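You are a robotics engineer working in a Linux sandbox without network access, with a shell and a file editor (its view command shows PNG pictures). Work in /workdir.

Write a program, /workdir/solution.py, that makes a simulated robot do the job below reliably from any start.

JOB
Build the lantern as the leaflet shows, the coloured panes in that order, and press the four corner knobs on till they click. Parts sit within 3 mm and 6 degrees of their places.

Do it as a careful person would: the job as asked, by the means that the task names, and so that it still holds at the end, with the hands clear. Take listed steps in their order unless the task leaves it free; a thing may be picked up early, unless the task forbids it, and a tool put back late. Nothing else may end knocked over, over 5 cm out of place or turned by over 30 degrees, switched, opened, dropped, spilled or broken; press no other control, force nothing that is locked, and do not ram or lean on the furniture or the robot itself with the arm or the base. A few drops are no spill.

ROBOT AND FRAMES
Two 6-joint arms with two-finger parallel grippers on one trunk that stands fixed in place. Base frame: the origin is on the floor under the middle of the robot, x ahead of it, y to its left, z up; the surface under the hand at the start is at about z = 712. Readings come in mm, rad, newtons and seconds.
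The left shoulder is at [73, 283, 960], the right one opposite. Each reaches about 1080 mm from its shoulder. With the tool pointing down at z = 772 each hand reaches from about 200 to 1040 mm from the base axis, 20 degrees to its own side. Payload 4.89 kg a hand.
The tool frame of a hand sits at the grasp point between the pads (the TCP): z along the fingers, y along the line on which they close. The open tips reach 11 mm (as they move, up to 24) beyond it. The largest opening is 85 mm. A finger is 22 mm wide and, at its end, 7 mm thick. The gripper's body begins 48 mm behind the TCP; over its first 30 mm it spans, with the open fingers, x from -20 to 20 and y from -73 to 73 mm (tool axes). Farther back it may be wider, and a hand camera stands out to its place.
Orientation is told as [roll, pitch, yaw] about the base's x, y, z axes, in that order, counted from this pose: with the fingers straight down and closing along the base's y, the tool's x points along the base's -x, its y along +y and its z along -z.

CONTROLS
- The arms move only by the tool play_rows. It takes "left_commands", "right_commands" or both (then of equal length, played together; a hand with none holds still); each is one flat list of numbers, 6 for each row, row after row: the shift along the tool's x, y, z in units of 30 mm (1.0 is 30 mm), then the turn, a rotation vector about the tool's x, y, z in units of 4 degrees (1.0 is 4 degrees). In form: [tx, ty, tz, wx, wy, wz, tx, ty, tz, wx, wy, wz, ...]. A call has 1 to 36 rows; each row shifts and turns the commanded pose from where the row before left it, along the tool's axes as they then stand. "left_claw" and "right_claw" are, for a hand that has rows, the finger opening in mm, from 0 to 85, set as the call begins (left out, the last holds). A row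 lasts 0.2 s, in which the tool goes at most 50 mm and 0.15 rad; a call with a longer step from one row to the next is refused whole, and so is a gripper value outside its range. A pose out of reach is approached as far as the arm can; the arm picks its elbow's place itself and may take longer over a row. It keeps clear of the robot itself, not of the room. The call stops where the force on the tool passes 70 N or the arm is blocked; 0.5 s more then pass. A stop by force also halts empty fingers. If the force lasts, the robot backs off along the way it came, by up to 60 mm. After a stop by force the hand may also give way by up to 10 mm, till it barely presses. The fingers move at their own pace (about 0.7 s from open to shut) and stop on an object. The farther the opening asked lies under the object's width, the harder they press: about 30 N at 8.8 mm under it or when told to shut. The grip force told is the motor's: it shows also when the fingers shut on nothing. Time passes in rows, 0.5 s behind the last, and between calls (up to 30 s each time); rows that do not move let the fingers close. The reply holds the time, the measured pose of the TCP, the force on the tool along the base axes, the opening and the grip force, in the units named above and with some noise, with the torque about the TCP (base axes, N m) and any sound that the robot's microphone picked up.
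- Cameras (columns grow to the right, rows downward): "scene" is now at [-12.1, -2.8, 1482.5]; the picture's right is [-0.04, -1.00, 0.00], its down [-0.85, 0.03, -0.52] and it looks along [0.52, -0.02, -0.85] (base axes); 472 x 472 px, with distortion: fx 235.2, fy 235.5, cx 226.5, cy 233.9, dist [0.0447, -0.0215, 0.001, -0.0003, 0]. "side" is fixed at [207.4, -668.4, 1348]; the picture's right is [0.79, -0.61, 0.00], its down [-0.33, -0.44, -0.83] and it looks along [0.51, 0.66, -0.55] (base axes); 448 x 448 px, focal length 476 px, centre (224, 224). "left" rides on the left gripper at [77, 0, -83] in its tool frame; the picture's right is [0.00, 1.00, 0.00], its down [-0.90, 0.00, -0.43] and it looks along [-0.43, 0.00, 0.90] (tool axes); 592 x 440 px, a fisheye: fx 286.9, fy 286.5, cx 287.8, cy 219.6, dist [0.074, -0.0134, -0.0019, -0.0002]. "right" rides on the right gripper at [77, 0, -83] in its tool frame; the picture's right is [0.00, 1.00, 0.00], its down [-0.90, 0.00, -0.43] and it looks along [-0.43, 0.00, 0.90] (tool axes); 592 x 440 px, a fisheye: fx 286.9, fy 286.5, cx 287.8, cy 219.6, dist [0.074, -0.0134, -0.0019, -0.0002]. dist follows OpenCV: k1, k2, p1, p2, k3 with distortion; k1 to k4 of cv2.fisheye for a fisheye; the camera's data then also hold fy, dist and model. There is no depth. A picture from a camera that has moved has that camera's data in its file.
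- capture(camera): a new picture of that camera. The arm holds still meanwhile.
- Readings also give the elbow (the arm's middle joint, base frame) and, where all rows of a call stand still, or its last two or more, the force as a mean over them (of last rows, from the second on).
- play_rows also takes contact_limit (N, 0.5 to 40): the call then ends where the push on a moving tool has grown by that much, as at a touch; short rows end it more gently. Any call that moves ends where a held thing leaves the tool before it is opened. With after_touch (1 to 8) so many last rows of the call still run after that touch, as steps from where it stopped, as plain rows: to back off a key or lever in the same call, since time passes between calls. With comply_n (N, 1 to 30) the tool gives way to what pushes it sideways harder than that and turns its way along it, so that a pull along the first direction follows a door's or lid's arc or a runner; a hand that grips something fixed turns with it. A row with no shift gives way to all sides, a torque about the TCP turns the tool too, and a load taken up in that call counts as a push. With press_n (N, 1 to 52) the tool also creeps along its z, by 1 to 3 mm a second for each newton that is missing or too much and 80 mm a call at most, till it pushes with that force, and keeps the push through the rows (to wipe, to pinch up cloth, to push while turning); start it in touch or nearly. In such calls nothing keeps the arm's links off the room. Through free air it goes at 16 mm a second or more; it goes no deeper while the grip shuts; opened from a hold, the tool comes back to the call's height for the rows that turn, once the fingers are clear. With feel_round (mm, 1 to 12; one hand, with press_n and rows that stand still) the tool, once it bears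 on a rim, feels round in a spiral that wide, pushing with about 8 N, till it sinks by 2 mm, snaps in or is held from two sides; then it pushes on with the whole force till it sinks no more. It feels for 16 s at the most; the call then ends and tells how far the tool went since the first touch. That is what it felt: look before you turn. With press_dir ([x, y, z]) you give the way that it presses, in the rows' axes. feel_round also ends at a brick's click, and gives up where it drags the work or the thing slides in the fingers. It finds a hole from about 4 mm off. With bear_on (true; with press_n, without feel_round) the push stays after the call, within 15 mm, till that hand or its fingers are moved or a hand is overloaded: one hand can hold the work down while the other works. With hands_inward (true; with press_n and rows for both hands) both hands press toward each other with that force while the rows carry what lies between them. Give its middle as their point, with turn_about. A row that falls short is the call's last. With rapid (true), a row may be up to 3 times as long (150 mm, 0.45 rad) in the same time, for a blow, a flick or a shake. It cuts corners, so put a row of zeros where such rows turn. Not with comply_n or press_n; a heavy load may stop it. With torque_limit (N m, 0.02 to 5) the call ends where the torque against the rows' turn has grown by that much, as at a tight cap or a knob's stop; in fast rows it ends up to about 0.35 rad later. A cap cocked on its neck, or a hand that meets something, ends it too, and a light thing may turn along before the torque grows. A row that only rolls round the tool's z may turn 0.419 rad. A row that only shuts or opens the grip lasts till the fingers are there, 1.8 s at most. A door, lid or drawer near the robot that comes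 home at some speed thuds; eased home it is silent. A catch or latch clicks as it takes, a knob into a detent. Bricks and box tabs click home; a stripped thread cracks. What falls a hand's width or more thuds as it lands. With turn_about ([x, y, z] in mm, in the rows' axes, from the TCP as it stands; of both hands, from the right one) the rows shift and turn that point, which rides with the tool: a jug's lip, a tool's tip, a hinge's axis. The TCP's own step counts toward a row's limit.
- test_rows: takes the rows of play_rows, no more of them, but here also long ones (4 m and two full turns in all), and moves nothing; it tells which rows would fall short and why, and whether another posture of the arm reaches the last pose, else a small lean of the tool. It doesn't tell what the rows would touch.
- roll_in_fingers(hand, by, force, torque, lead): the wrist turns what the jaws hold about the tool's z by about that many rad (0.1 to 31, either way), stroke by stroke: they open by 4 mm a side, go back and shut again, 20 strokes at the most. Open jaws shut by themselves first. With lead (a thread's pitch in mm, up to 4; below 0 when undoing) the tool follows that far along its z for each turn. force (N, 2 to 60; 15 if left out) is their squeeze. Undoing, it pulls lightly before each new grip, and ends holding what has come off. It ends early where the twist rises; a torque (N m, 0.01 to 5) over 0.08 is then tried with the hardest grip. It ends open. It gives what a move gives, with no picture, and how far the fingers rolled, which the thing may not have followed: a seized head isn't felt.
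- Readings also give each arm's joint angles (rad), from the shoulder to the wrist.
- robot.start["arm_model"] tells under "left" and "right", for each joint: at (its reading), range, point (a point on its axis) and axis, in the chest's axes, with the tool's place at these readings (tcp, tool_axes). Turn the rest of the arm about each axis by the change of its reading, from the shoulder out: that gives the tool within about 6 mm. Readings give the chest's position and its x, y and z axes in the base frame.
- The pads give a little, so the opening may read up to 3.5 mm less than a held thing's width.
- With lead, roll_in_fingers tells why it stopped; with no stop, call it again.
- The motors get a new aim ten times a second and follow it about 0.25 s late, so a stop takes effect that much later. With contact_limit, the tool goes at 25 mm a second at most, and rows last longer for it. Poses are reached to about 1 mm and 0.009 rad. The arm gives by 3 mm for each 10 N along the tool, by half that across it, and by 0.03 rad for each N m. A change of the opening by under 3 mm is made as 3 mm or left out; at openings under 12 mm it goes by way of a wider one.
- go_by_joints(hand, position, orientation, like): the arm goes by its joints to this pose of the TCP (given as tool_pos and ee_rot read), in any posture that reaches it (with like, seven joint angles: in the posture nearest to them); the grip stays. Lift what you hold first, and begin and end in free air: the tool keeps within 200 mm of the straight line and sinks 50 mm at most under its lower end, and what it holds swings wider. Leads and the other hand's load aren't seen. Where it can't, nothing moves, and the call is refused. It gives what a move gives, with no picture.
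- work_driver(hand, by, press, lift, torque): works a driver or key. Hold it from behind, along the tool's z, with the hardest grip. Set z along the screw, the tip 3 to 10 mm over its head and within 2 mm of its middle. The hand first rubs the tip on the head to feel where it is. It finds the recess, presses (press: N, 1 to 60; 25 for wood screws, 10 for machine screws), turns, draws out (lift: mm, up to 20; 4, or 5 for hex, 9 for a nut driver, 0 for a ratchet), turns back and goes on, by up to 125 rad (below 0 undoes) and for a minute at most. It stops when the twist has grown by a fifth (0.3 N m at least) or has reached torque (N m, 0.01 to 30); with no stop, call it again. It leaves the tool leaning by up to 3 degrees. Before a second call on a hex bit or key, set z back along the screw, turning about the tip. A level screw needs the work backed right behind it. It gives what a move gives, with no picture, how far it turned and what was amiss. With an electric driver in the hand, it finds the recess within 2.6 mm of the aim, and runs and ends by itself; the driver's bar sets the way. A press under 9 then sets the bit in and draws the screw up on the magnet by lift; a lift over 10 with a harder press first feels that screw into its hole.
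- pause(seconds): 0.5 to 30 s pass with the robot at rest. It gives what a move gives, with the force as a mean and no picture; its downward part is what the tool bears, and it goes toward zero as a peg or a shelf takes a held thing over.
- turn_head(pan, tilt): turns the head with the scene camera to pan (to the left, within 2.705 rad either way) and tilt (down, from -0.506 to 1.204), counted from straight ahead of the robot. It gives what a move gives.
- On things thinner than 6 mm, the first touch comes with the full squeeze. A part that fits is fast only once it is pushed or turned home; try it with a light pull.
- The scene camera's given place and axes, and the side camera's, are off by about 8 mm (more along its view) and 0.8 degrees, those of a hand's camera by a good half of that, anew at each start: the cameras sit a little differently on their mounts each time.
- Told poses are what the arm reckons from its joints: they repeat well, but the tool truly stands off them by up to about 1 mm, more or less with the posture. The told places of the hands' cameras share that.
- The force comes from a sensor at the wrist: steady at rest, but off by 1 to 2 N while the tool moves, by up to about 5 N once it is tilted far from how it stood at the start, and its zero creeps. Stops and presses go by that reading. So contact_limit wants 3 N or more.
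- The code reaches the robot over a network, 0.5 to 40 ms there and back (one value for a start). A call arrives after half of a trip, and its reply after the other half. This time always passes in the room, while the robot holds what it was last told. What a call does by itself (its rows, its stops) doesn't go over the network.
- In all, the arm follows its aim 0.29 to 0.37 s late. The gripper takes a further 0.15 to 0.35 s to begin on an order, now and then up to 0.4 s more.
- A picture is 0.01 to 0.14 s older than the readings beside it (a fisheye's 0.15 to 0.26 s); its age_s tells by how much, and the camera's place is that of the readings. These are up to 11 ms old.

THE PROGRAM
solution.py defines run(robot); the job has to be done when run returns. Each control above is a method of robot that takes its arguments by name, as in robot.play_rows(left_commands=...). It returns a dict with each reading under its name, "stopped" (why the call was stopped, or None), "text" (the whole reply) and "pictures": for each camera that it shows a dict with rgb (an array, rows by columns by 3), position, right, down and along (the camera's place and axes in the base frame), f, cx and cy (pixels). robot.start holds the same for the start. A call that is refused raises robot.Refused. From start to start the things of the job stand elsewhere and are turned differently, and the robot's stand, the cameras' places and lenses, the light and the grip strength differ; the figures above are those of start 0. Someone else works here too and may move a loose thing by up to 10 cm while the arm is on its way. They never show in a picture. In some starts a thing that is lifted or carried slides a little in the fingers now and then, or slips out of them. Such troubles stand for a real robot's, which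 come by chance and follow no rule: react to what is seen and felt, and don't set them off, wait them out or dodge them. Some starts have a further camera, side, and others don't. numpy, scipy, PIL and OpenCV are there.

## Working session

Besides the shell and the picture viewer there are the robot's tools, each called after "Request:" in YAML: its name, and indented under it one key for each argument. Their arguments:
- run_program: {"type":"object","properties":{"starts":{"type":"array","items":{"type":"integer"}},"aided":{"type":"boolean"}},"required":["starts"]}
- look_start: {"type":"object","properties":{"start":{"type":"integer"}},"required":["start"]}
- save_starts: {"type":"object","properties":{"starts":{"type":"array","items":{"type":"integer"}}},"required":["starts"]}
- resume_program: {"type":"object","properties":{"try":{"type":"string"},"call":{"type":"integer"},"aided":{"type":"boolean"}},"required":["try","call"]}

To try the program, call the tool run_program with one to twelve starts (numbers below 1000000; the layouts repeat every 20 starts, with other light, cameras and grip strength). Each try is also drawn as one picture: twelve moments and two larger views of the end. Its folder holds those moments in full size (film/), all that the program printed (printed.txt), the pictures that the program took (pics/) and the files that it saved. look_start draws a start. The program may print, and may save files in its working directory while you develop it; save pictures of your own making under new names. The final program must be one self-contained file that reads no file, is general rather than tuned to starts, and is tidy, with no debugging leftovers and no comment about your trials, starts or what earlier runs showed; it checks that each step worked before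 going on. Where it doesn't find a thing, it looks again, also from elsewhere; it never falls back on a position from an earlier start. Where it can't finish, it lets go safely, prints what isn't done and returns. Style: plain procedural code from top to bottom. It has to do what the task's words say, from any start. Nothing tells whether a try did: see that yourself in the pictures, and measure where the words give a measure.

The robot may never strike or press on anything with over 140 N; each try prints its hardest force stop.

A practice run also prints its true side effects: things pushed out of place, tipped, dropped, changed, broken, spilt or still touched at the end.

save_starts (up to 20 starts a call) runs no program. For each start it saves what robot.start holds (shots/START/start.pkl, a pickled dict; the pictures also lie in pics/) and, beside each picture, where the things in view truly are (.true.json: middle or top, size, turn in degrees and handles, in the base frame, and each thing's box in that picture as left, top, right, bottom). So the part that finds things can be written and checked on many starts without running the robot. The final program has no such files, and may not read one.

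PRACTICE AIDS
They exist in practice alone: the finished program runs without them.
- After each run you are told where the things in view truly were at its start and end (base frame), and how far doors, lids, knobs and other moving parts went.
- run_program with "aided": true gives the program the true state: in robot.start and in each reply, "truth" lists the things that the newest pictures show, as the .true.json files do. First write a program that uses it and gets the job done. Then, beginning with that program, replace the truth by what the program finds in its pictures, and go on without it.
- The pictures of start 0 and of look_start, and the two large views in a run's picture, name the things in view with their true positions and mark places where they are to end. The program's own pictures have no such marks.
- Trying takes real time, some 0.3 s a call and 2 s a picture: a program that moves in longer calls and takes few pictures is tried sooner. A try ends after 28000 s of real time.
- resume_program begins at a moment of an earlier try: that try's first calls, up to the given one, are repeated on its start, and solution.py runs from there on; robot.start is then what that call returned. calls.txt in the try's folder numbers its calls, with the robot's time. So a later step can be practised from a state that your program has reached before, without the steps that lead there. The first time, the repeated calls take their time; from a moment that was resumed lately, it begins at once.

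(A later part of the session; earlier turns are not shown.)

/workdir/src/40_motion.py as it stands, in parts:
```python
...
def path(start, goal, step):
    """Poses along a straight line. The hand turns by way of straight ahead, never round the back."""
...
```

View /tmp/m103.png

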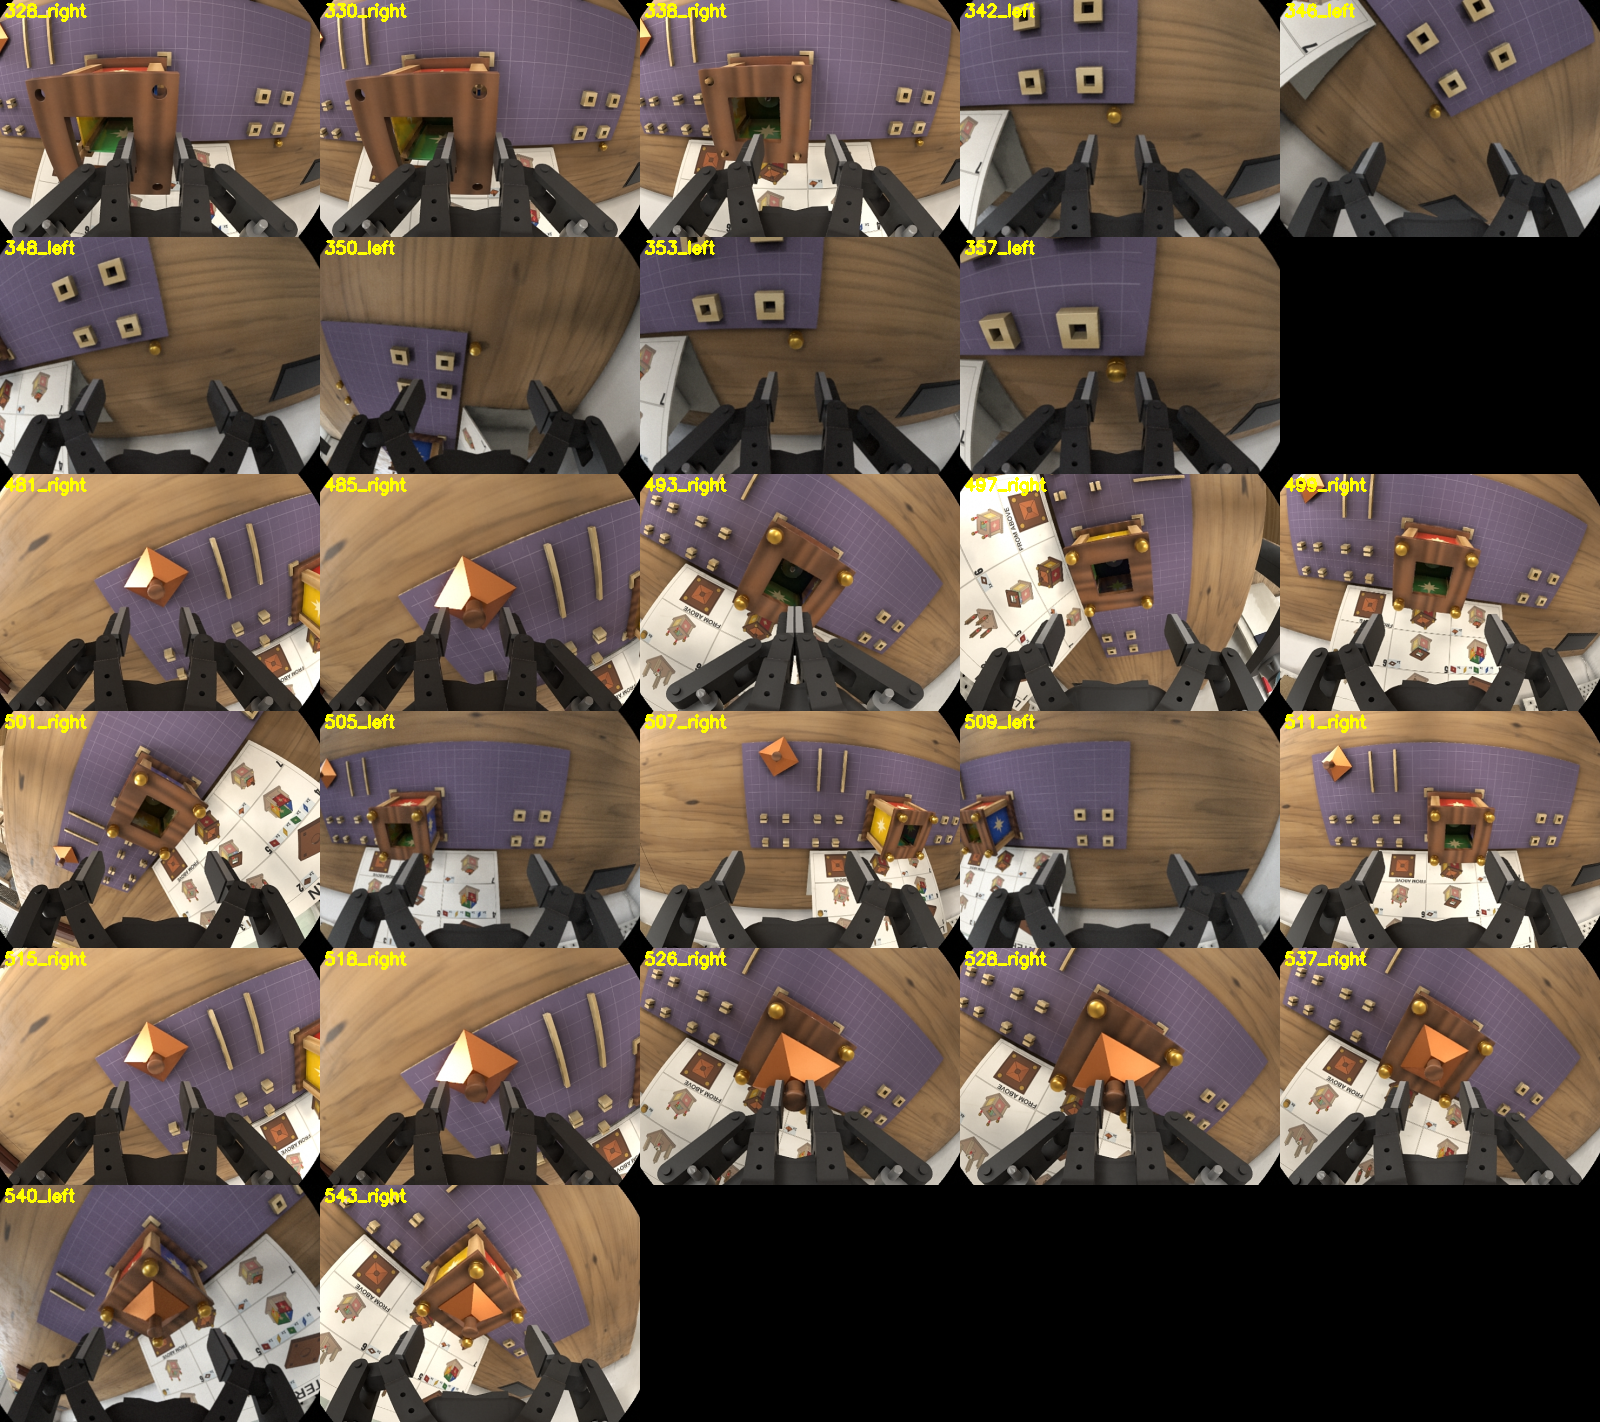

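View /tmp/m108.png

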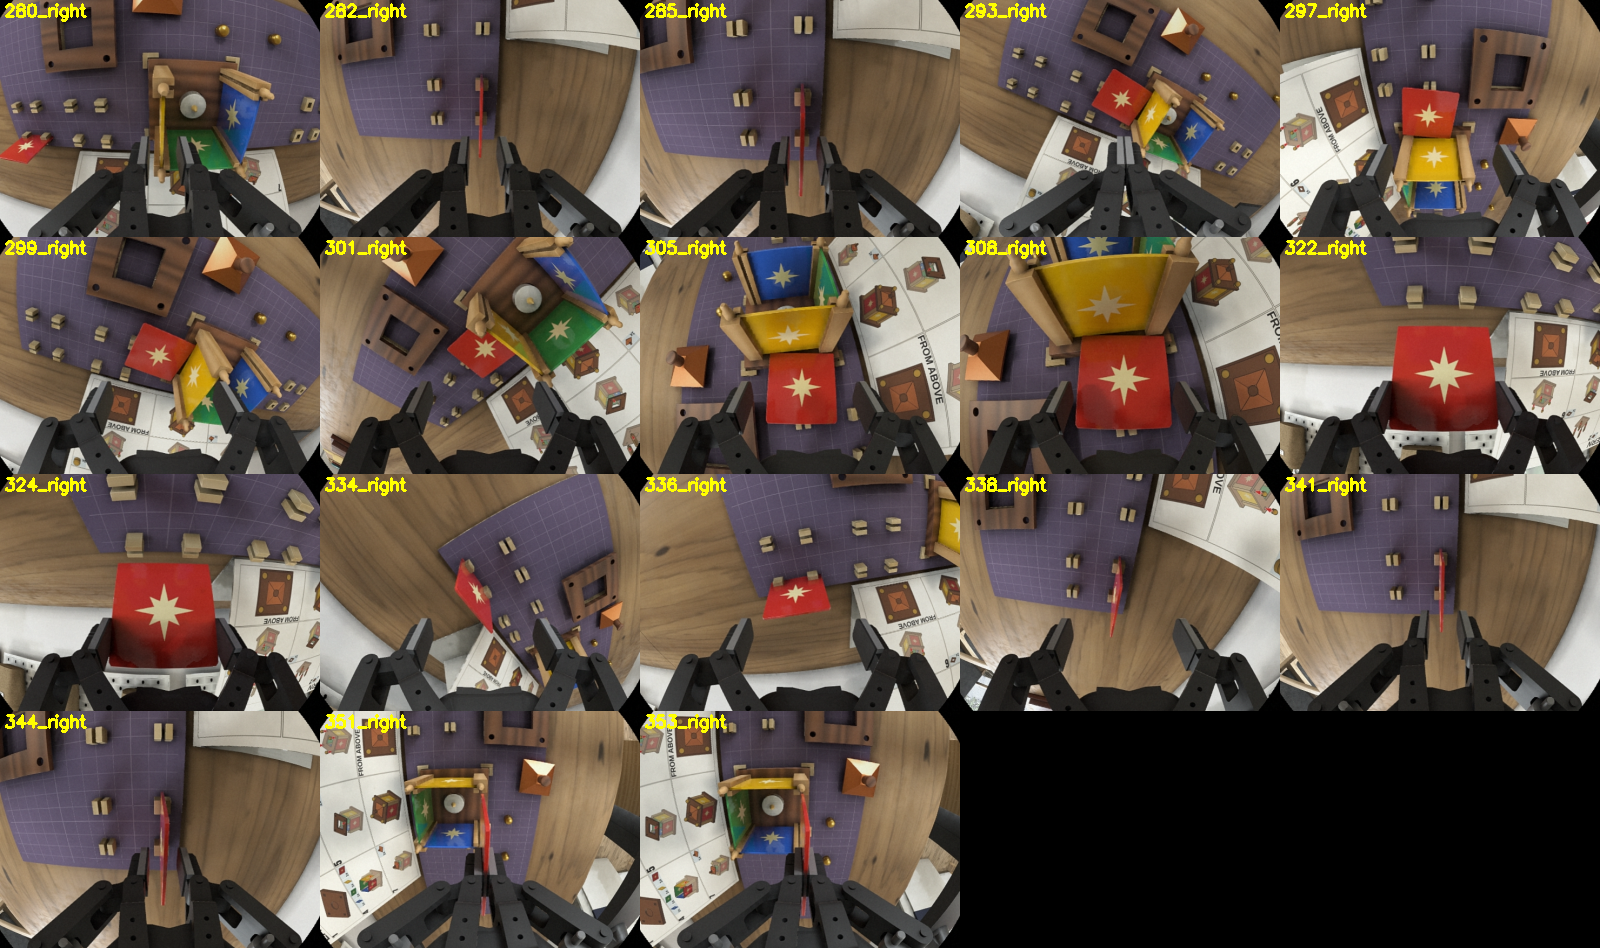

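```bash
cd /workdir && python3 - <<'E'
for s in (100,101,102,104,105,107,109):
    L=[l.split() for l in open(f'runs/034_start{s}/calls.txt')]
    seq=''.join({'play_rows':'.','capture':'C','go_by_joints':'J','pause':'P','turn_head':'H','test_rows':'t'}.get(l[3],'?') for l in L if len(l)>3)
    print(s,L[-1][:3],seq.count('C')); print(seq)
E
python3 - <<'E'
import cv2,numpy as np,glob,json
# leaflet in a survey picture of each try
ims=[]
for s in range(100,110):
    best=None
    for f in sorted(glob.glob(f'/workdir/runs/034_start{s}/pics/0[0-4]*_*t.png')):
        im=cv2.imread(f); hsv=cv2.cvtColor(im,cv2.COLOR_BGR2HSV)
        w=((hsv[...,1]<35)&(hsv[...,2]>170)).sum()
        if best is None or w>best[0]: best=(w,f,im)
    im=best[2].copy(); cv2.putText(im,f'{s} '+best[1].split('/')[-1],(4,20),0,0.7,(0,255,255),2); ims.append(im)
    print(s,best[1])
ims+= [np.zeros_like(ims[0])]*2
cv2.imwrite('/tmp/leaf.png',np.vstack([np.hstack(ims[i:i+3]) for i in range(0,12,3)]))
E
```

```text
100 ['451', '738.4', 's'] 98
.C.C.C.C..C.C.C.C.C..C.C.C.C.C..C.C.C.C..C.C.C.C..C........C.C......C..C..C........C.C........C...C..C........C.C.......C...C..C........C.C........C...C..C........C.C.......C..C..C......C.C........C...C..C......C.C.......C...C..C......C.C.......C.C..C......C.C.......C....C..C.......C.C.......C..C..C......C.C.......C..........C..C.......C.C......C...........C..C.......C.C.......C..........C..C......C.C.......C...........C..C.......C.C......C..C..C.
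101 ['448', '787.2', 's'] 94
.C.C.C.C..C.C.C.C.C..C.C.C.C.C.C.C.C.C..C........C.C......C..C..C........C.C...........C...C..C........C.C.......C..C..C........C.C........C....C..C.......C.C.......C..C..C......C.C.......C...C..C.......C.C........C...C..C.......C.C........C.C..C.......C.C........C...C..C......C.C.......C...C..C......C.C......C..........C..C.......C.C......C........C..C......C.C.......C..........C..C.......C.C............C..........C..C.......C.C.......C..C..C.
102 ['460', '833.1', 's'] 100
.C.C.C.C..C.C.C.C.C..C.C.C.C.C.C.C.C..C..C.......C.C........C...C..C.......C.C.......C..C..C.......C.C......C.C..C........C.C.......C..C..C........C.C......C..C..C.......C.C...........C...C..C......C.C........C...C..C......C.C.......C.C..C.......C.C........C...C..C......C.C........C...C..C.......C.C.......C.........C..C.......C.C.......C...........C..C......C...C.C.C..C..C......C.C......C........C..C.......C.C......C...........C..C.......C.C.......C..C..C.
104 ['470', '759.8', 's'] 99
.C.C.C.C..C.C.C.C.C..C.C.C.C.C.C.C.C.C..C........C.C........C...C..C.......C.C............C...C..C........C.C........C..C..C........C.C........C...C..C........C.C.......C..C..C......C.C.......C...C..C......C.C........C......C.C..C.......C.C..........C...C..C......C.C........C.....C..C......C.C........C..C..C......C.C..........C.........C..C........C.C.......C...........C..C.......C.C......C...........C..C.C.C..C..C......C.C......C........C..C.......C.C......C..C..C.
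105 ['459', '797.9', 's'] 99
.C.C.C.C..C.C.C.C.C..C.C.C.C.C.C.C.C..C..C........C.C.........C...C..C........C.C......C...C..C.......C.C........C...C..C.......C.C.......C..C..C........C.C......C..C..C......C.C........C...C..C......C.C........C...C..C......C.C.......C.C..C......C.C........C...C..C......C.C........C..C..C..C.C.C....C..C.......C.C.......C............C..C......C.C.........C.........C..C......C.C......C..........C..C......C.C.......C...........C..C......C.C.......C...C...C.
107 ['445', '742.7', 's'] 94
.C.C.C.C..C.C.C.C.C..C.C.C.C.C.C.C.C.C..C.......C.C.......C..C..C........C.C.......C...C..C.......C.C.......C..C..C........C.C.........C...C..C.......C.C......C...C..C.......C.C........C...C..C......C.C........C...C..C.......C.C........C.C..C......C.C........C...C..C......C.C.......C...C..C.......C.C......C............C..C.......C.C......C..........C..C.......C.C......C.............C..C.......C.C......C........C..C.......C.C......C...C...C..
109 ['463', '766.2', 's'] 103
.C.C.C.C..C.C.C.C.C..C.C.C.C.C..C.C.C.C..C.C.C.C..C.......C.C........C..C..C........C.C........C...C..C........C.C............C...C..C.......C.C......C...C..C........C.C......C...C..C......C.C........C...C..C.......C.C........C...C..C.......C.C........C.C..C..C.C.C.C..C.......C.C.......C...C..C......C.C........C...C..C......C.C.......C........C..C......C.C.......C...........C..C......C.C......C........C..C.......C.C......C........C..C.......C.C.......C..C..C.
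100 /workdir/runs/034_start100/pics/037_left.png
101 /workdir/runs/034_start101/pics/037_left.png
102 /workdir/runs/034_start102/pics/037_left.png
103 /workdir/runs/034_start103/pics/037_left.png
104 /workdir/runs/034_start104/pics/000_right.png
105 /workdir/runs/034_start105/pics/037_left.png
106 /workdir/runs/034_start106/pics/037_left.png
107 /workdir/runs/034_start107/pics/037_left.png
108 /workdir/runs/034_start108/pics/016_right.png
109 /workdir/runs/034_start109/pics/037_left.png
```

View /tmp/leaf.png

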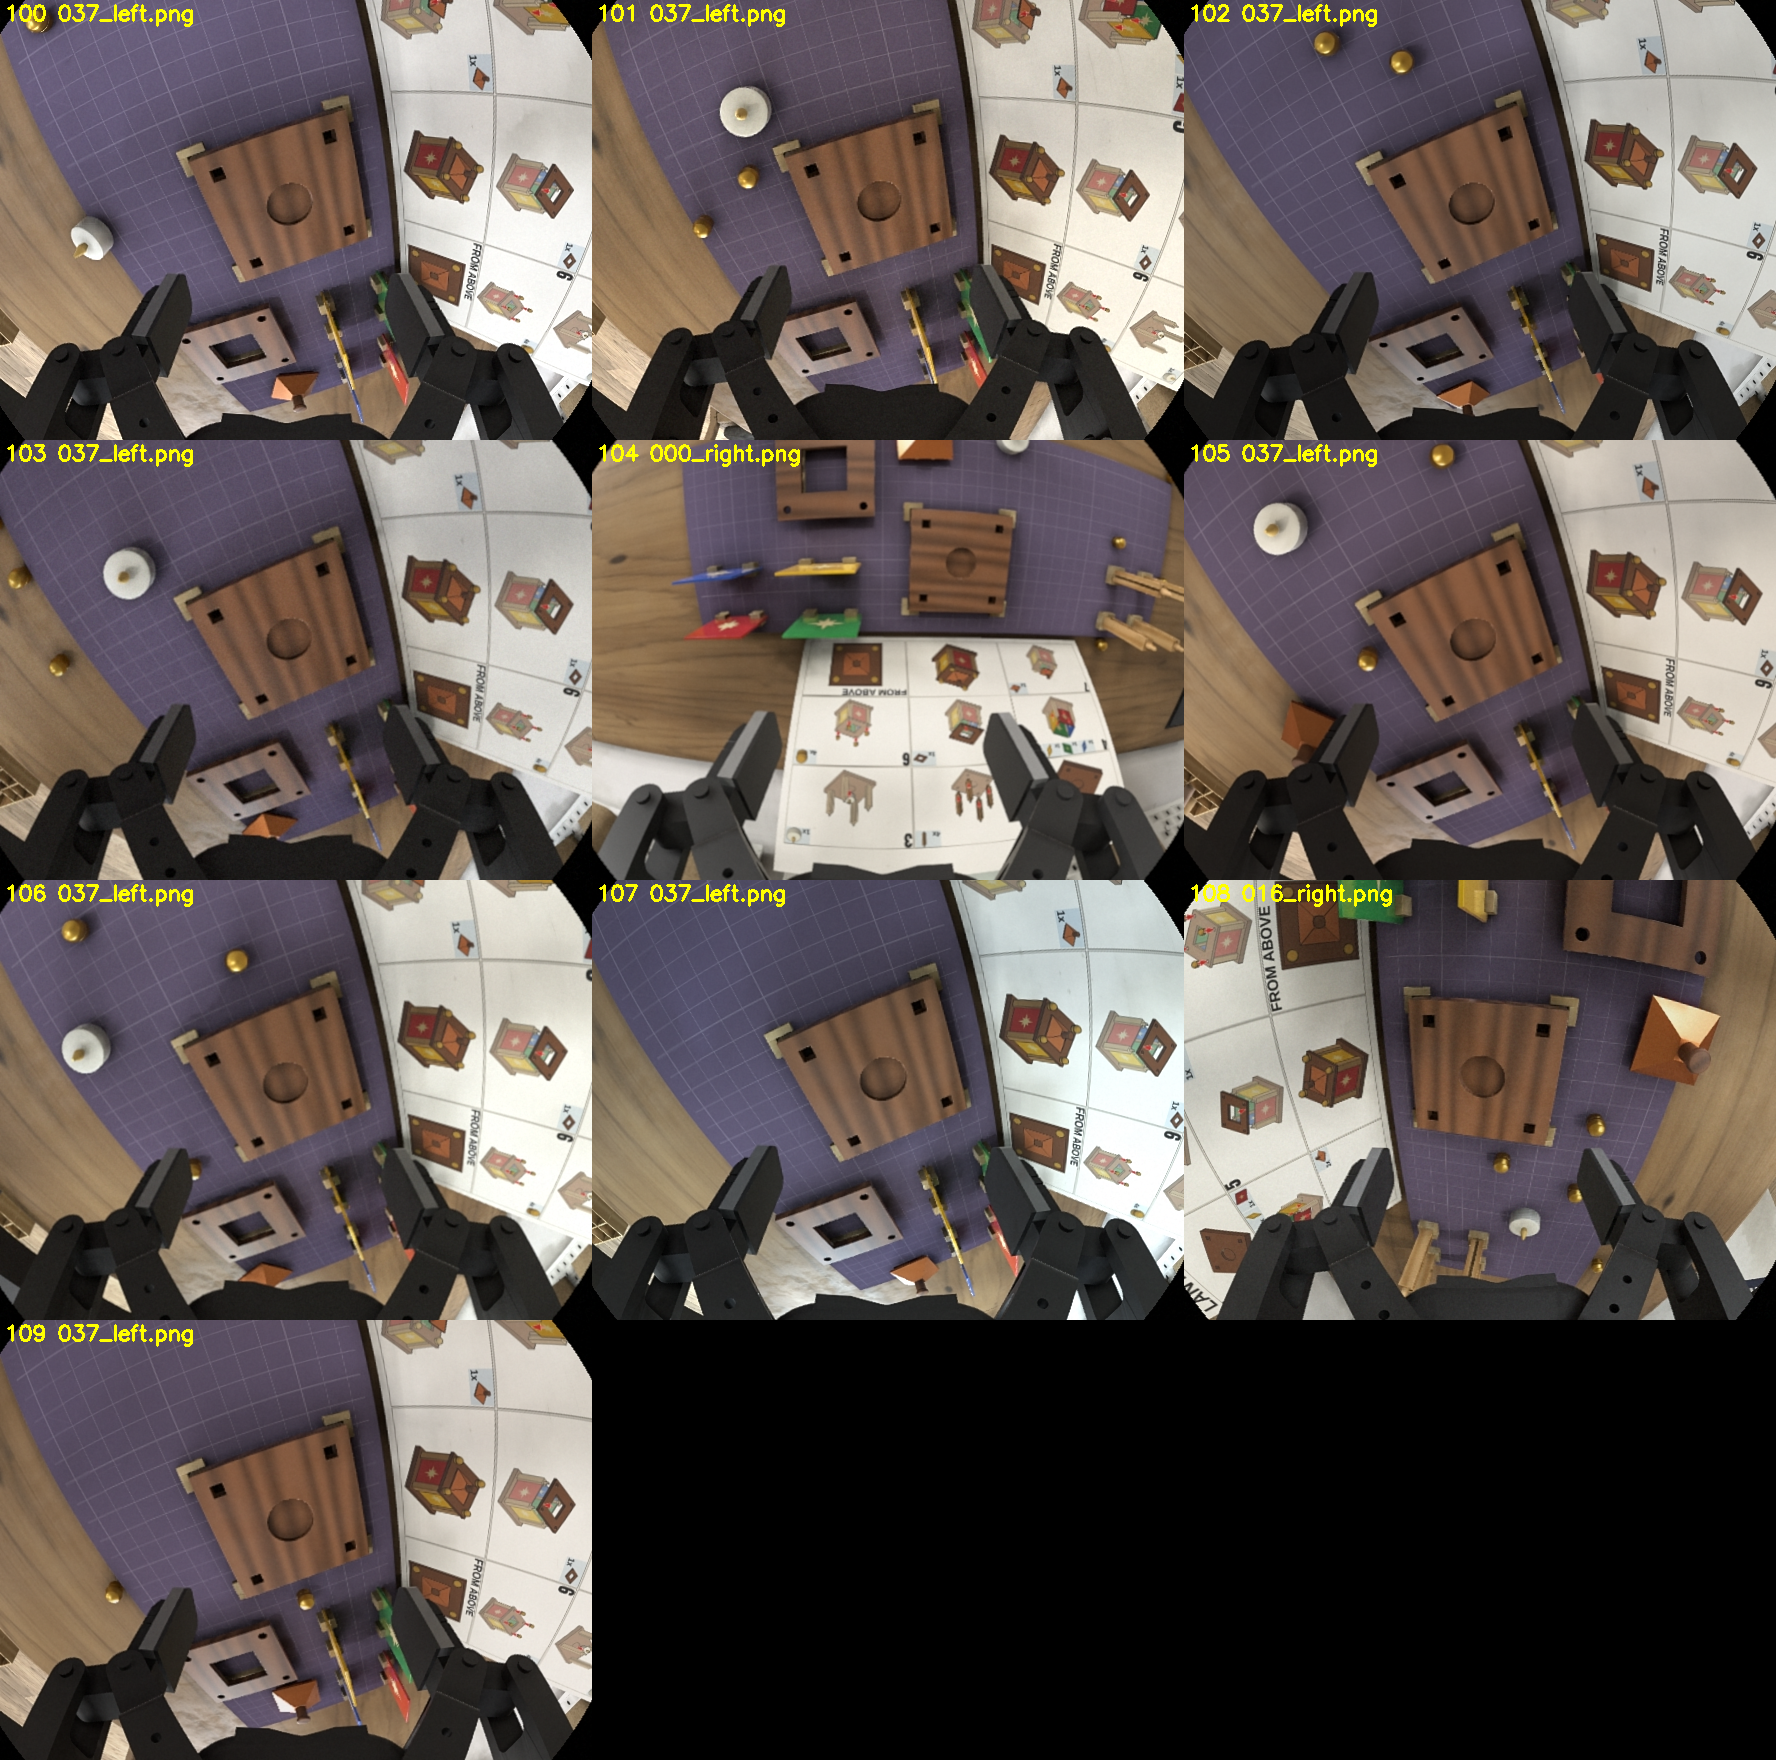

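```bash
cd /workdir && cat > /tmp/seg.py <<'E'
import glob,os,cv2,numpy as np,re
rows=[]
for s,pat,before,n in ((102,'C..C......C...C.C.C..C..C',0,7),(104,'C..C.C.C..C..C',0,7),(105,'C..C..C..C.C.C....C',0,7),(109,'C.C..C..C.C.C.C..C',0,8)):
    L=[l.split() for l in open(f'runs/034_start{s}/calls.txt')]
    seq=''.join('C' if l[3]=='capture' else '.' for l in L)
    i=seq.rfind(pat); k=seq[:i].count('C')
    fs=[f for f in sorted(glob.glob(f'runs/034_start{s}/pics/*.png')) if not os.path.basename(f).startswith('000')]
    ims=[]
    for f in fs[k:k+6]:
        im=cv2.resize(cv2.imread(f),(296,220),interpolation=cv2.INTER_AREA); cv2.putText(im,f'{s} '+os.path.basename(f)[:-4],(4,16),0,0.55,(0,255,255),2); ims.append(im)
    rows.append(np.hstack(ims))
cv2.imwrite('/tmp/seg.png',np.vstack(rows))
E
python3 /tmp/seg.py
```

```text
(no output)
```

View /tmp/seg.png

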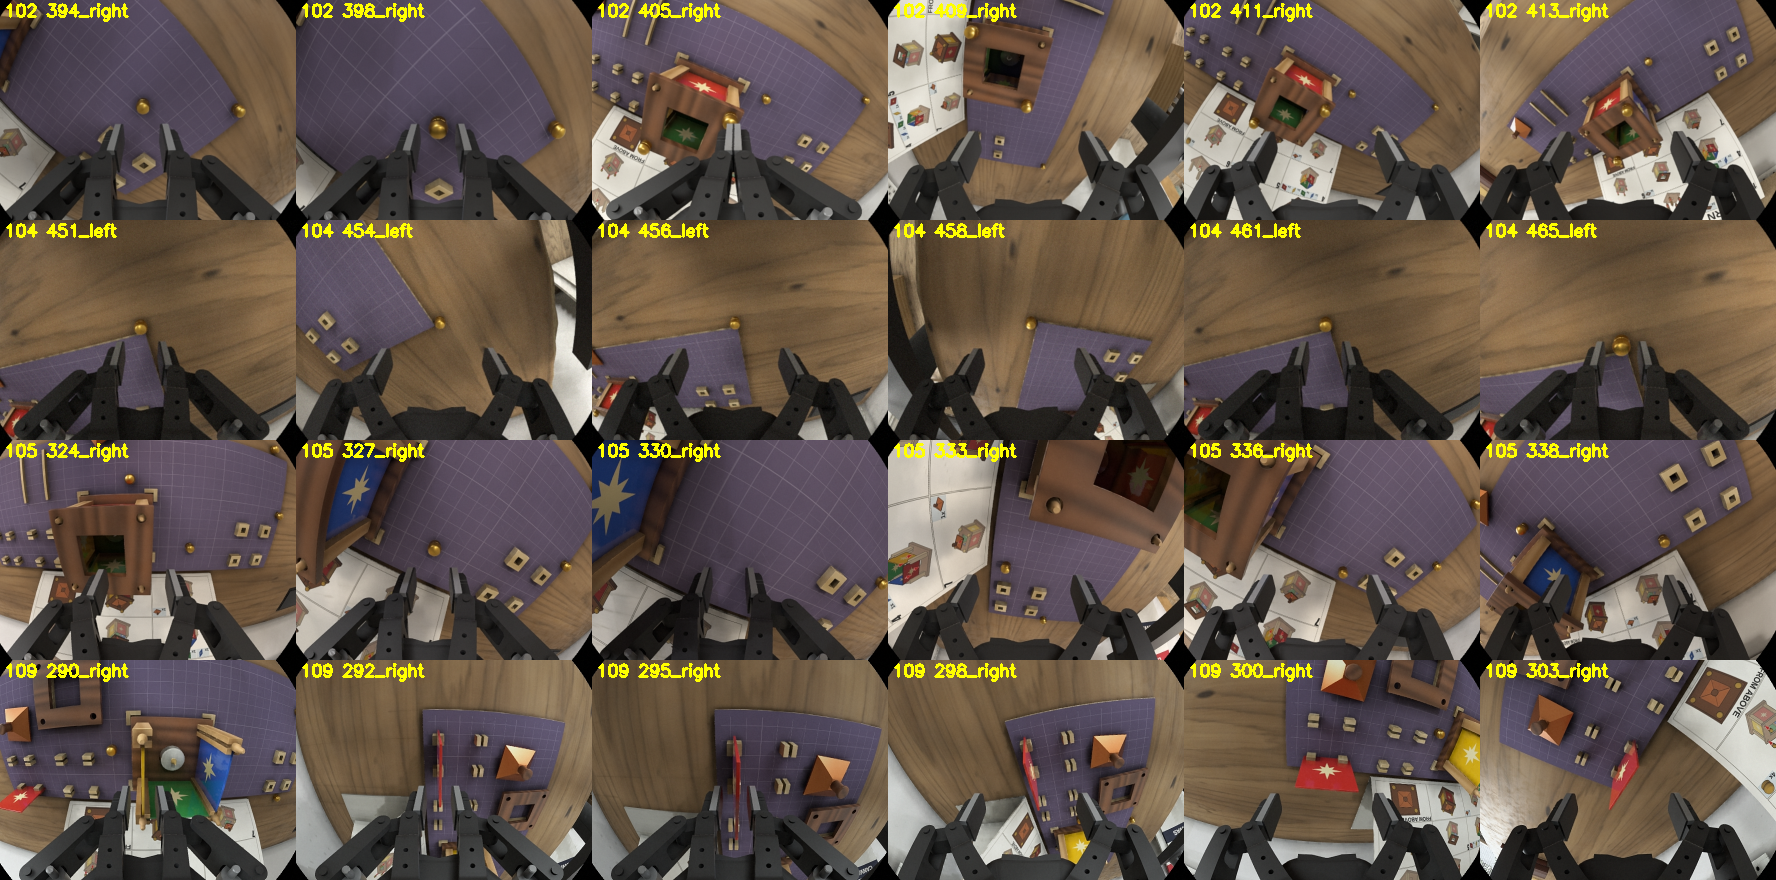

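```bash
cd /workdir && cat src/55_plan.py && cat dev/build.sh dev/final.py | head -80
```

```text
# ---------------------------------------------------------------- choosing hand, grasp and way

# centres: points to put between the pads; depths: how far the tips may reach below them; aside: how far from the pads'
# middle they may lie; the part's width, and the jaws' opening round it and on it; turns about the part's z, pitches
# about the closing line and swings about the vertical that it may be taken at.
Grip = namedtuple("Grip", "centres depths aside width opening shut turns pitches swings", defaults=[(0,)])
HALVES, QUARTERS, ALL_ROUND = (0, 180), range(0, 360, 90), range(0, 360, 15)
SLANTS, LEANS = range(-50, 51, 5), (0, 12, -12, 24, -24, 36, -36)
PANE_RIM = [point for point in block((0, -30, 30), (0,), (78, 12, 45)) if point != (0, 0, 45)]
GRIPS = {
    "post": [Grip([(0, 0, 76)], (20,), 0, 18.0, 38, 0, QUARTERS, (0, 10, -10, 20, -20))],
    "pane": [Grip([(0, 0, 72)], (18,), 0, 3.0, 24, 0, HALVES, (0, 10, -10))],
    "frame": [Grip([(0, 44, 4.5)], (10, 3.5), 0, 32.0, 54, 0, QUARTERS, (0,)),
              Grip(block((13, -13), (44,), (4.5,)), (7, 3.5), 0, 32.0, 48, 0, QUARTERS, LEANS)],
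    "light": [Grip([(0, 0, 12)], (6,), 6, 38.0, 54, 36, ALL_ROUND, (0, 12, -12, 24, -24))],
    "knob": [Grip([(0, 0, 10.5)], (8.5, 6), 6, 19.0, 32, 0, ALL_ROUND, (0, 12, -12, 24, -24, 34, -34)),
             Grip(block((0, 6.5, -6.5), (0,), (10.5,)), (8.5, 5), 0, 19.0, 27, 0, ALL_ROUND, (0, 8, -8, 16, -16))],
    "roof": [Grip([(0, 0, 43)], (18.5,), 0, 20.0, 44, 0, ALL_ROUND, (0,))],
}
FALLEN_GRIPS = {
    "post": [Grip(block((0,), (0,), (76, 60, 44, 28, 12)), (8, 6.5), 6, 18.0, 30, 0, QUARTERS, SLANTS)],
    "pane": [Grip(PANE_RIM, (18, 8), 0, 3.0, 20, 0, HALVES, SLANTS),
             Grip(block((0,), (0,), (68, 22, 56, 34)), (8, 0), 8, 85.0, 85, 76, (90, 270), SLANTS)],
    "light": [Grip([(0, 0, 10)], (12, 6), 3, 38.0, 50, 36, HALVES, SLANTS)],
    "knob": [Grip([(0, 0, 10.5)], (8, 6.5), 6, 19.0, 30, 0, HALVES, SLANTS),
             Grip([(0, 0, 10)], (8, 6.5), 6, 20.0, 29, 0, HALVES, (0, 20, -20), (90, 25, -25, 50, -50, 70, -70)),
             Grip([(0, 0, 10)], (8, 5), 6, 20.0, 27, 0, HALVES, LEANS, range(-90, 90, 15))],
    "roof": [Grip([(0, 0, 42)], (8, 6.5), 6, 20.0, 40, 0, range(0, 360, 45), SLANTS),
             Grip(block((0, 16, -16), (0,), (1,)), (14, 6), 0, 66.0, 78, 0, QUARTERS, SLANTS)],
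}
WRIST_BULK = np.array(circle(55, -30, count=10) + circle(25, -58, count=5))
MAP_CORNER, MAP_CELLS = np.array([200.0, -850.0]), (500, 850)
TRAVEL_FLOOR = TABLE_Z + 75     # nothing travels level lower than this


@lru_cache(maxsize=None)
def hand_points(*widths):
    """Points all over the hand at some openings, in the tool frame."""
    housing = [turned_solid([(41, -88), (41, -230)]), block((20, 99), (-17, 17), (-78, -122)),
               block((-58, -20), (-19, 19), (-78, -122)), block((-20, 20), (-40, 40), (-47, -60))]
    pieces = housing + [piece for width in widths for piece in gripper_solids(width)]
    return np.array([point for piece in pieces for point in surface_points(piece)])


def height_maps(without=None):
    """The heights of all that stands on the table, widened by a small and by a comfortable margin."""
    things = [carry(world.board, square(1, 0) * np.r_[BOARD, 0])]
    things += [carry(part.pose, piece.corners) for part in world.parts for piece in SHAPES[part.kind].solids
               if part is not without and not part.hand and part.kind != "leaflet"]
    heights = np.full(MAP_CELLS, TABLE_Z, np.float32)
    for corners in sorted(things, key=lambda corners: corners[:, 2].max()):
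        hull = cv2.convexHull(np.round((corners[:, :2] - MAP_CORNER)[:, ::-1] / CELL * 16).astype(np.int32))
        cv2.fillConvexPoly(heights, hull, float(corners[:, 2].max()), shift=4)
    cells = np.dstack([*np.indices(MAP_CELLS) * CELL + MAP_CORNER[:, None, None], np.zeros(MAP_CELLS)])
    behind, aside, _ = carry(inverse(the("leaflet").pose), cells).transpose(2, 0, 1)
    leaflet = np.where((behind > 102) & (np.abs(aside) < 213), np.minimum(TABLE_Z + 6 + 1.75 * (behind - 102), 990), 0)
    wall = np.where(behind > 270, 1400, 0)
    heights = np.maximum.reduce([heights, leaflet, wall]).astype(np.float32)
    return [cv2.dilate(heights, cv2.getStructuringElement(cv2.MORPH_ELLIPSE, (size, size))) for size in (3, 9)]


def under(heights, points):
    cells = np.clip(np.round((points[:, :2] - MAP_CORNER) / CELL).astype(int), 0, np.array(MAP_CELLS) - 1)
    return heights[cells[:, 0], cells[:, 1]]


def headroom(heights, points):
    return float(np.min(points[:, 2] - under(heights, points)))


def clearance(hand, tool, points, heights):
    """How far a hand and its wrist are above all that is under them."""
    joints, room = wrist_joints(hand, tool), headroom(heights, carry(tool, points))
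    return room if joints is None else min(room, headroom(heights, (joints[:, None] + WRIST_BULK).reshape(-1, 3)) - 10)


def raised(tool, distance):
    """A pose drawn back upwards, square to the line on which the fingers close."""
    return shifted(tool, *distance * unit((0, 0, 1) - tool[2, 1] * tool[:3, 1]))


def effort(hand, tool, points, maps, rise, most=np.inf):
    """How awkward a pose is for a hand that comes from above; infinite if it cannot be taken or exceeds a bound."""
    tilt = np.degrees(np.arccos(max(-1, min(1, -tool[2, 2]))))
    cost = 0.2 * tilt + 0.01 * max(0, tilt - 35) ** 2 + 10 * abs(tool[2, 1])
    if cost > most or tilt > 66 or abs(yaw_of(tool)) > 150:
        return np.inf
    reach = stretch(hand, tool)
    cost += 0.15 * max(0, reach - 750) + 0.015 * abs(yaw_of(tool) - bearing(hand, tool[:3, 3]))
    if cost > most or reach > MAX_STRETCH or stretch(hand, shifted(tool, z=rise)) > MAX_STRETCH + 8:
        return np.inf
    approach = (0, 30, 65) if abs(tool[2, 1]) > 0.15 else (0,)
    if any(clearance(hand, raised(tool, up), points, maps[0]) < 0.3 for up in approach):
        return np.inf
    return cost + 4 * (clearance(hand, tool, points, maps[1]) < 0.3)


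def grips_of(part):
    return (FALLEN_GRIPS if has_fallen(part) else GRIPS)[part.kind]


def comes_down_freely(part, grip, tool):
    """Whether the open fingers pass by a leaning frame's bars on their way down to a grasp."""
    if part.kind != "frame":
        return True
    points = carry(part.pose @ tool, hand_points(grip.opening))
    return not hidden(points, raised(part.pose @ tool, 1e4)[:3, 3], SHAPES[part.kind].solids, part.pose, 1.5).any()


def grasps_of(part, grip):
    """Each way to take a part with a grip: its drawback, and the poses of pad centre and tool in the part's frame."""
    for turn, (rank, point), swing, pitch, depth in itertools.product(
            grip.turns, enumerate(grip.centres), grip.swings, grip.pitches, grip.depths):
        up = (part.pose @ pose(yaw=turn))[2]
        tipped = np.degrees(np.arctan2(up[0], up[2])) if has_fallen(part) else 0
        centre = pose(yaw=turn) @ pose(point, pitch=tipped) @ pose(yaw=swing, pitch=pitch) @ TOOL_DOWN
        aside = np.clip(pitch / 5, -grip.aside, grip.aside)
        beyond = min(depth, (depth - (11 - abs(aside)) * np.sin(np.radians(abs(pitch)))) / np.cos(np.radians(pitch)))
        tool = centre @ pose((aside, 0, beyond - fingertip(grip.width)))
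        x, _, z = carry(inverse(tool), part_points(part.kind)).T
        clear_of_palm = np.all(z > np.where(np.abs(x) < 26, -44, -70))
        level_enough = abs(up[1]) < (0.85 if grip.width < grip.opening else 0.3)
        if clear_of_palm and level_enough and comes_down_freely(part, grip, tool):
            yield grip.depths[0] - depth + rank, centre, tool


def resting(part):
    """A part's pose between the fingers, which right it where it only leans a little."""
    return upright(part.pose) if tilt_of(part.pose) < 4.5 else part.pose


def pickups(part):
    """The ways in which a hand can take a part where it lies: the easiest first, but ever more mixed after setbacks."""
    maps, place, ways, whims = height_maps(part), resting(part), [], np.random.default_rng(world.setbacks)
    for rank, grip in enumerate(grips_of(part)):
        points = hand_points(grip.width, grip.opening)
        for (drawback, centre, tool), hand in itertools.product(grasps_of(part, grip), HANDS):
            whim = whims.uniform(0, 2 * world.setbacks)
            cost = 12 * rank + drawback + effort(hand, place @ tool, points, maps, 130) + whim
            if cost < np.inf:
                ways.append(SimpleNamespace(cost=cost, hand=hand, grip=grip, centre=centre, tool=tool))
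    return sorted(ways, key=lambda way: way.cost)


def plan(part, goals, ways=None):
    """The easiest hand, grasp and goal for bringing a part to one of some goals, or None."""
    maps, best, least = height_maps(part), None, np.inf
    rise = 50 if has_fallen(part) or part.kind in ("knob", "roof") else 135
    for way in pickups(part) if ways is None else ways:
        points = hand_points(way.grip.width, way.grip.opening)
        for index, goal in enumerate(goals if way.cost < least else ()):
            total = way.cost + effort(way.hand, goal @ way.tool, points, maps, rise, least - way.cost)
            if total < least:
                best, least = SimpleNamespace(**vars(way), goal=index), total
    return best


def held_by(hand):
    return next((part for part in world.parts if part.hand == hand), None)


def travel(hand, goal, claw=None):
    """Goes straight up as far as need be, across above everything in the way, and straight down to a pose."""
    start, load = world.aim[hand], held_by(hand)
    points = hand_points(round(width_of(hand)), round(width_of(hand) if claw is None else claw))
    if load:
        points = np.vstack([points, carry(load.pose, part_points(load.kind))])
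    heights = np.maximum(height_maps()[1] + 12, TRAVEL_FLOOR)
    across = path(start, at_height(goal, start[2, 3]), 8)
    level = start[2, 3] - min(clearance(hand, tool, points, heights) for tool in across)
    if level > start[2, 3] + 1 and not go(hand, at_height(start, level), 25):
        return False
    if level < goal[2, 3] + 1:
        return go(hand, goal, claw=claw, rest=1)
    return go(hand, at_height(goal, level), claw=claw) and go(hand, goal, 25, rest=1)


def park(hand):
    """Takes a hand out to its side; tells whether it is there."""
    place = pose((450, 500 if hand == "left" else -500, 1000)) @ TOOL_DOWN
    return any(apart(world.aim[hand], place) < 10 or travel(hand, place) for _ in range(2))


def call_up(hand):
    """Makes room for a hand."""
    if not park("right" if hand == "left" else "left"):
        raise Unfinished("one arm cannot get out of the other's way")


def viewpoint(hand, target, yaw, height, lean=0.0, towards=0.0, ahead=20.0):
    """A tool pose at a height from which the camera sees a target, `ahead` degrees off the fingers' line."""
    tool = pose(yaw=towards, pitch=-lean) @ pose(yaw=yaw - towards) @ TOOL_DOWN
    camera = carry(tool, world.mount[hand][:3, 3])
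    ray = tool[:3, :3] @ (-np.sin(np.radians(ahead)), 0, np.cos(np.radians(ahead)))
    tool[:3, 3] = target - camera + ray * (height + camera[2] - target[2]) / ray[2]
    return tool


def look_at(hand, target, yaw, height, lean=0.0, towards=None, ahead=20.0, claw=85):
    """A picture of a target, from higher up and with more lean if room and reach need that; None if it cannot."""
    towards = bearing(hand, target) if towards is None else towards
    heights = height_maps()[1]
    for lift, more in itertools.product((0, 30, 60), (0, 8, 16, 24, 32)):
        tool = viewpoint(hand, target, yaw, height + lift, lean + more, towards, ahead)
        in_reach = stretch(hand, tool) < MAX_STRETCH and abs(yaw) < 150
        if in_reach and clearance(hand, tool, hand_points(claw), heights) > 10:
            call_up(hand)
            return look(hand) if travel(hand, tool, claw) else None
    return None


#!/bin/bash
cd /workdir; cat src/[0-9]*.py "$@" > solution.py; python3 -m py_compile solution.py && wc -l solution.py
"""src/*.py without the development calls -> argv[1]"""
import ast,glob,sys,re,builtins
text=''.join(open(f).read() for f in sorted(glob.glob('/workdir/src/[0-9]*.py'))); lines=text.split('\n'); drop=set()
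def dev(n):
    if isinstance(n,ast.Expr) and isinstance(n.value,ast.Call) and getattr(n.value.func,'id','') in('note','keep','mark'): return True
    return isinstance(n,(ast.For,ast.If)) and not n.orelse and all(map(dev,n.body))
for n in ast.walk(ast.parse(text)):
    if dev(n): drop|=set(range(n.lineno-1,n.end_lineno))
out='\n'.join(l for i,l in enumerate(lines) if i not in drop).rstrip('\n')+'\n'
tree=ast.parse(out); open(sys.argv[1],'w').write(out)
top=set()
for n in tree.body:
    if isinstance(n,(ast.FunctionDef,ast.ClassDef)): top.add(n.name)
    elif isinstance(n,(ast.Import,ast.ImportFrom)): top|={a.asname or a.name for a in n.names}
    else: top|={m.id for m in ast.walk(n) if isinstance(m,ast.Name) and isinstance(m.ctx,ast.Store)}
loads={m.id for m in ast.walk(tree) if isinstance(m,ast.Name) and isinstance(m.ctx,ast.Load)}
print('unused top:',top-loads)
for f in tree.body:
    if isinstance(f,ast.FunctionDef):
        st={m.id for m in ast.walk(f) if isinstance(m,ast.Name) and isinstance(m.ctx,ast.Store)}|{m.arg for m in ast.walk(f) if isinstance(m,ast.arg)}|{m.name for m in ast.walk(f) if isinstance(m,(ast.FunctionDef,ast.ExceptHandler)) and m is not f and m.name}
        ld={m.id for m in ast.walk(f) if isinstance(m,ast.Name) and isinstance(m.ctx,ast.Load)}
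        if st-ld-{'_'}: print('unused in',f.name,st-ld-{'_'})
        if ld-st-top-set(dir(builtins)): print('UNDEFINED in',f.name,ld-st-top-set(dir(builtins)))
        if st&top: print('shadows in',f.name,st&top)
L=out.split('\n'); print(len(L),'lines; over 120:',sum(len(l)>120 for l in L),'over 130:',sum(len(l)>130 for l in L),'max',max(map(len,L)))
```

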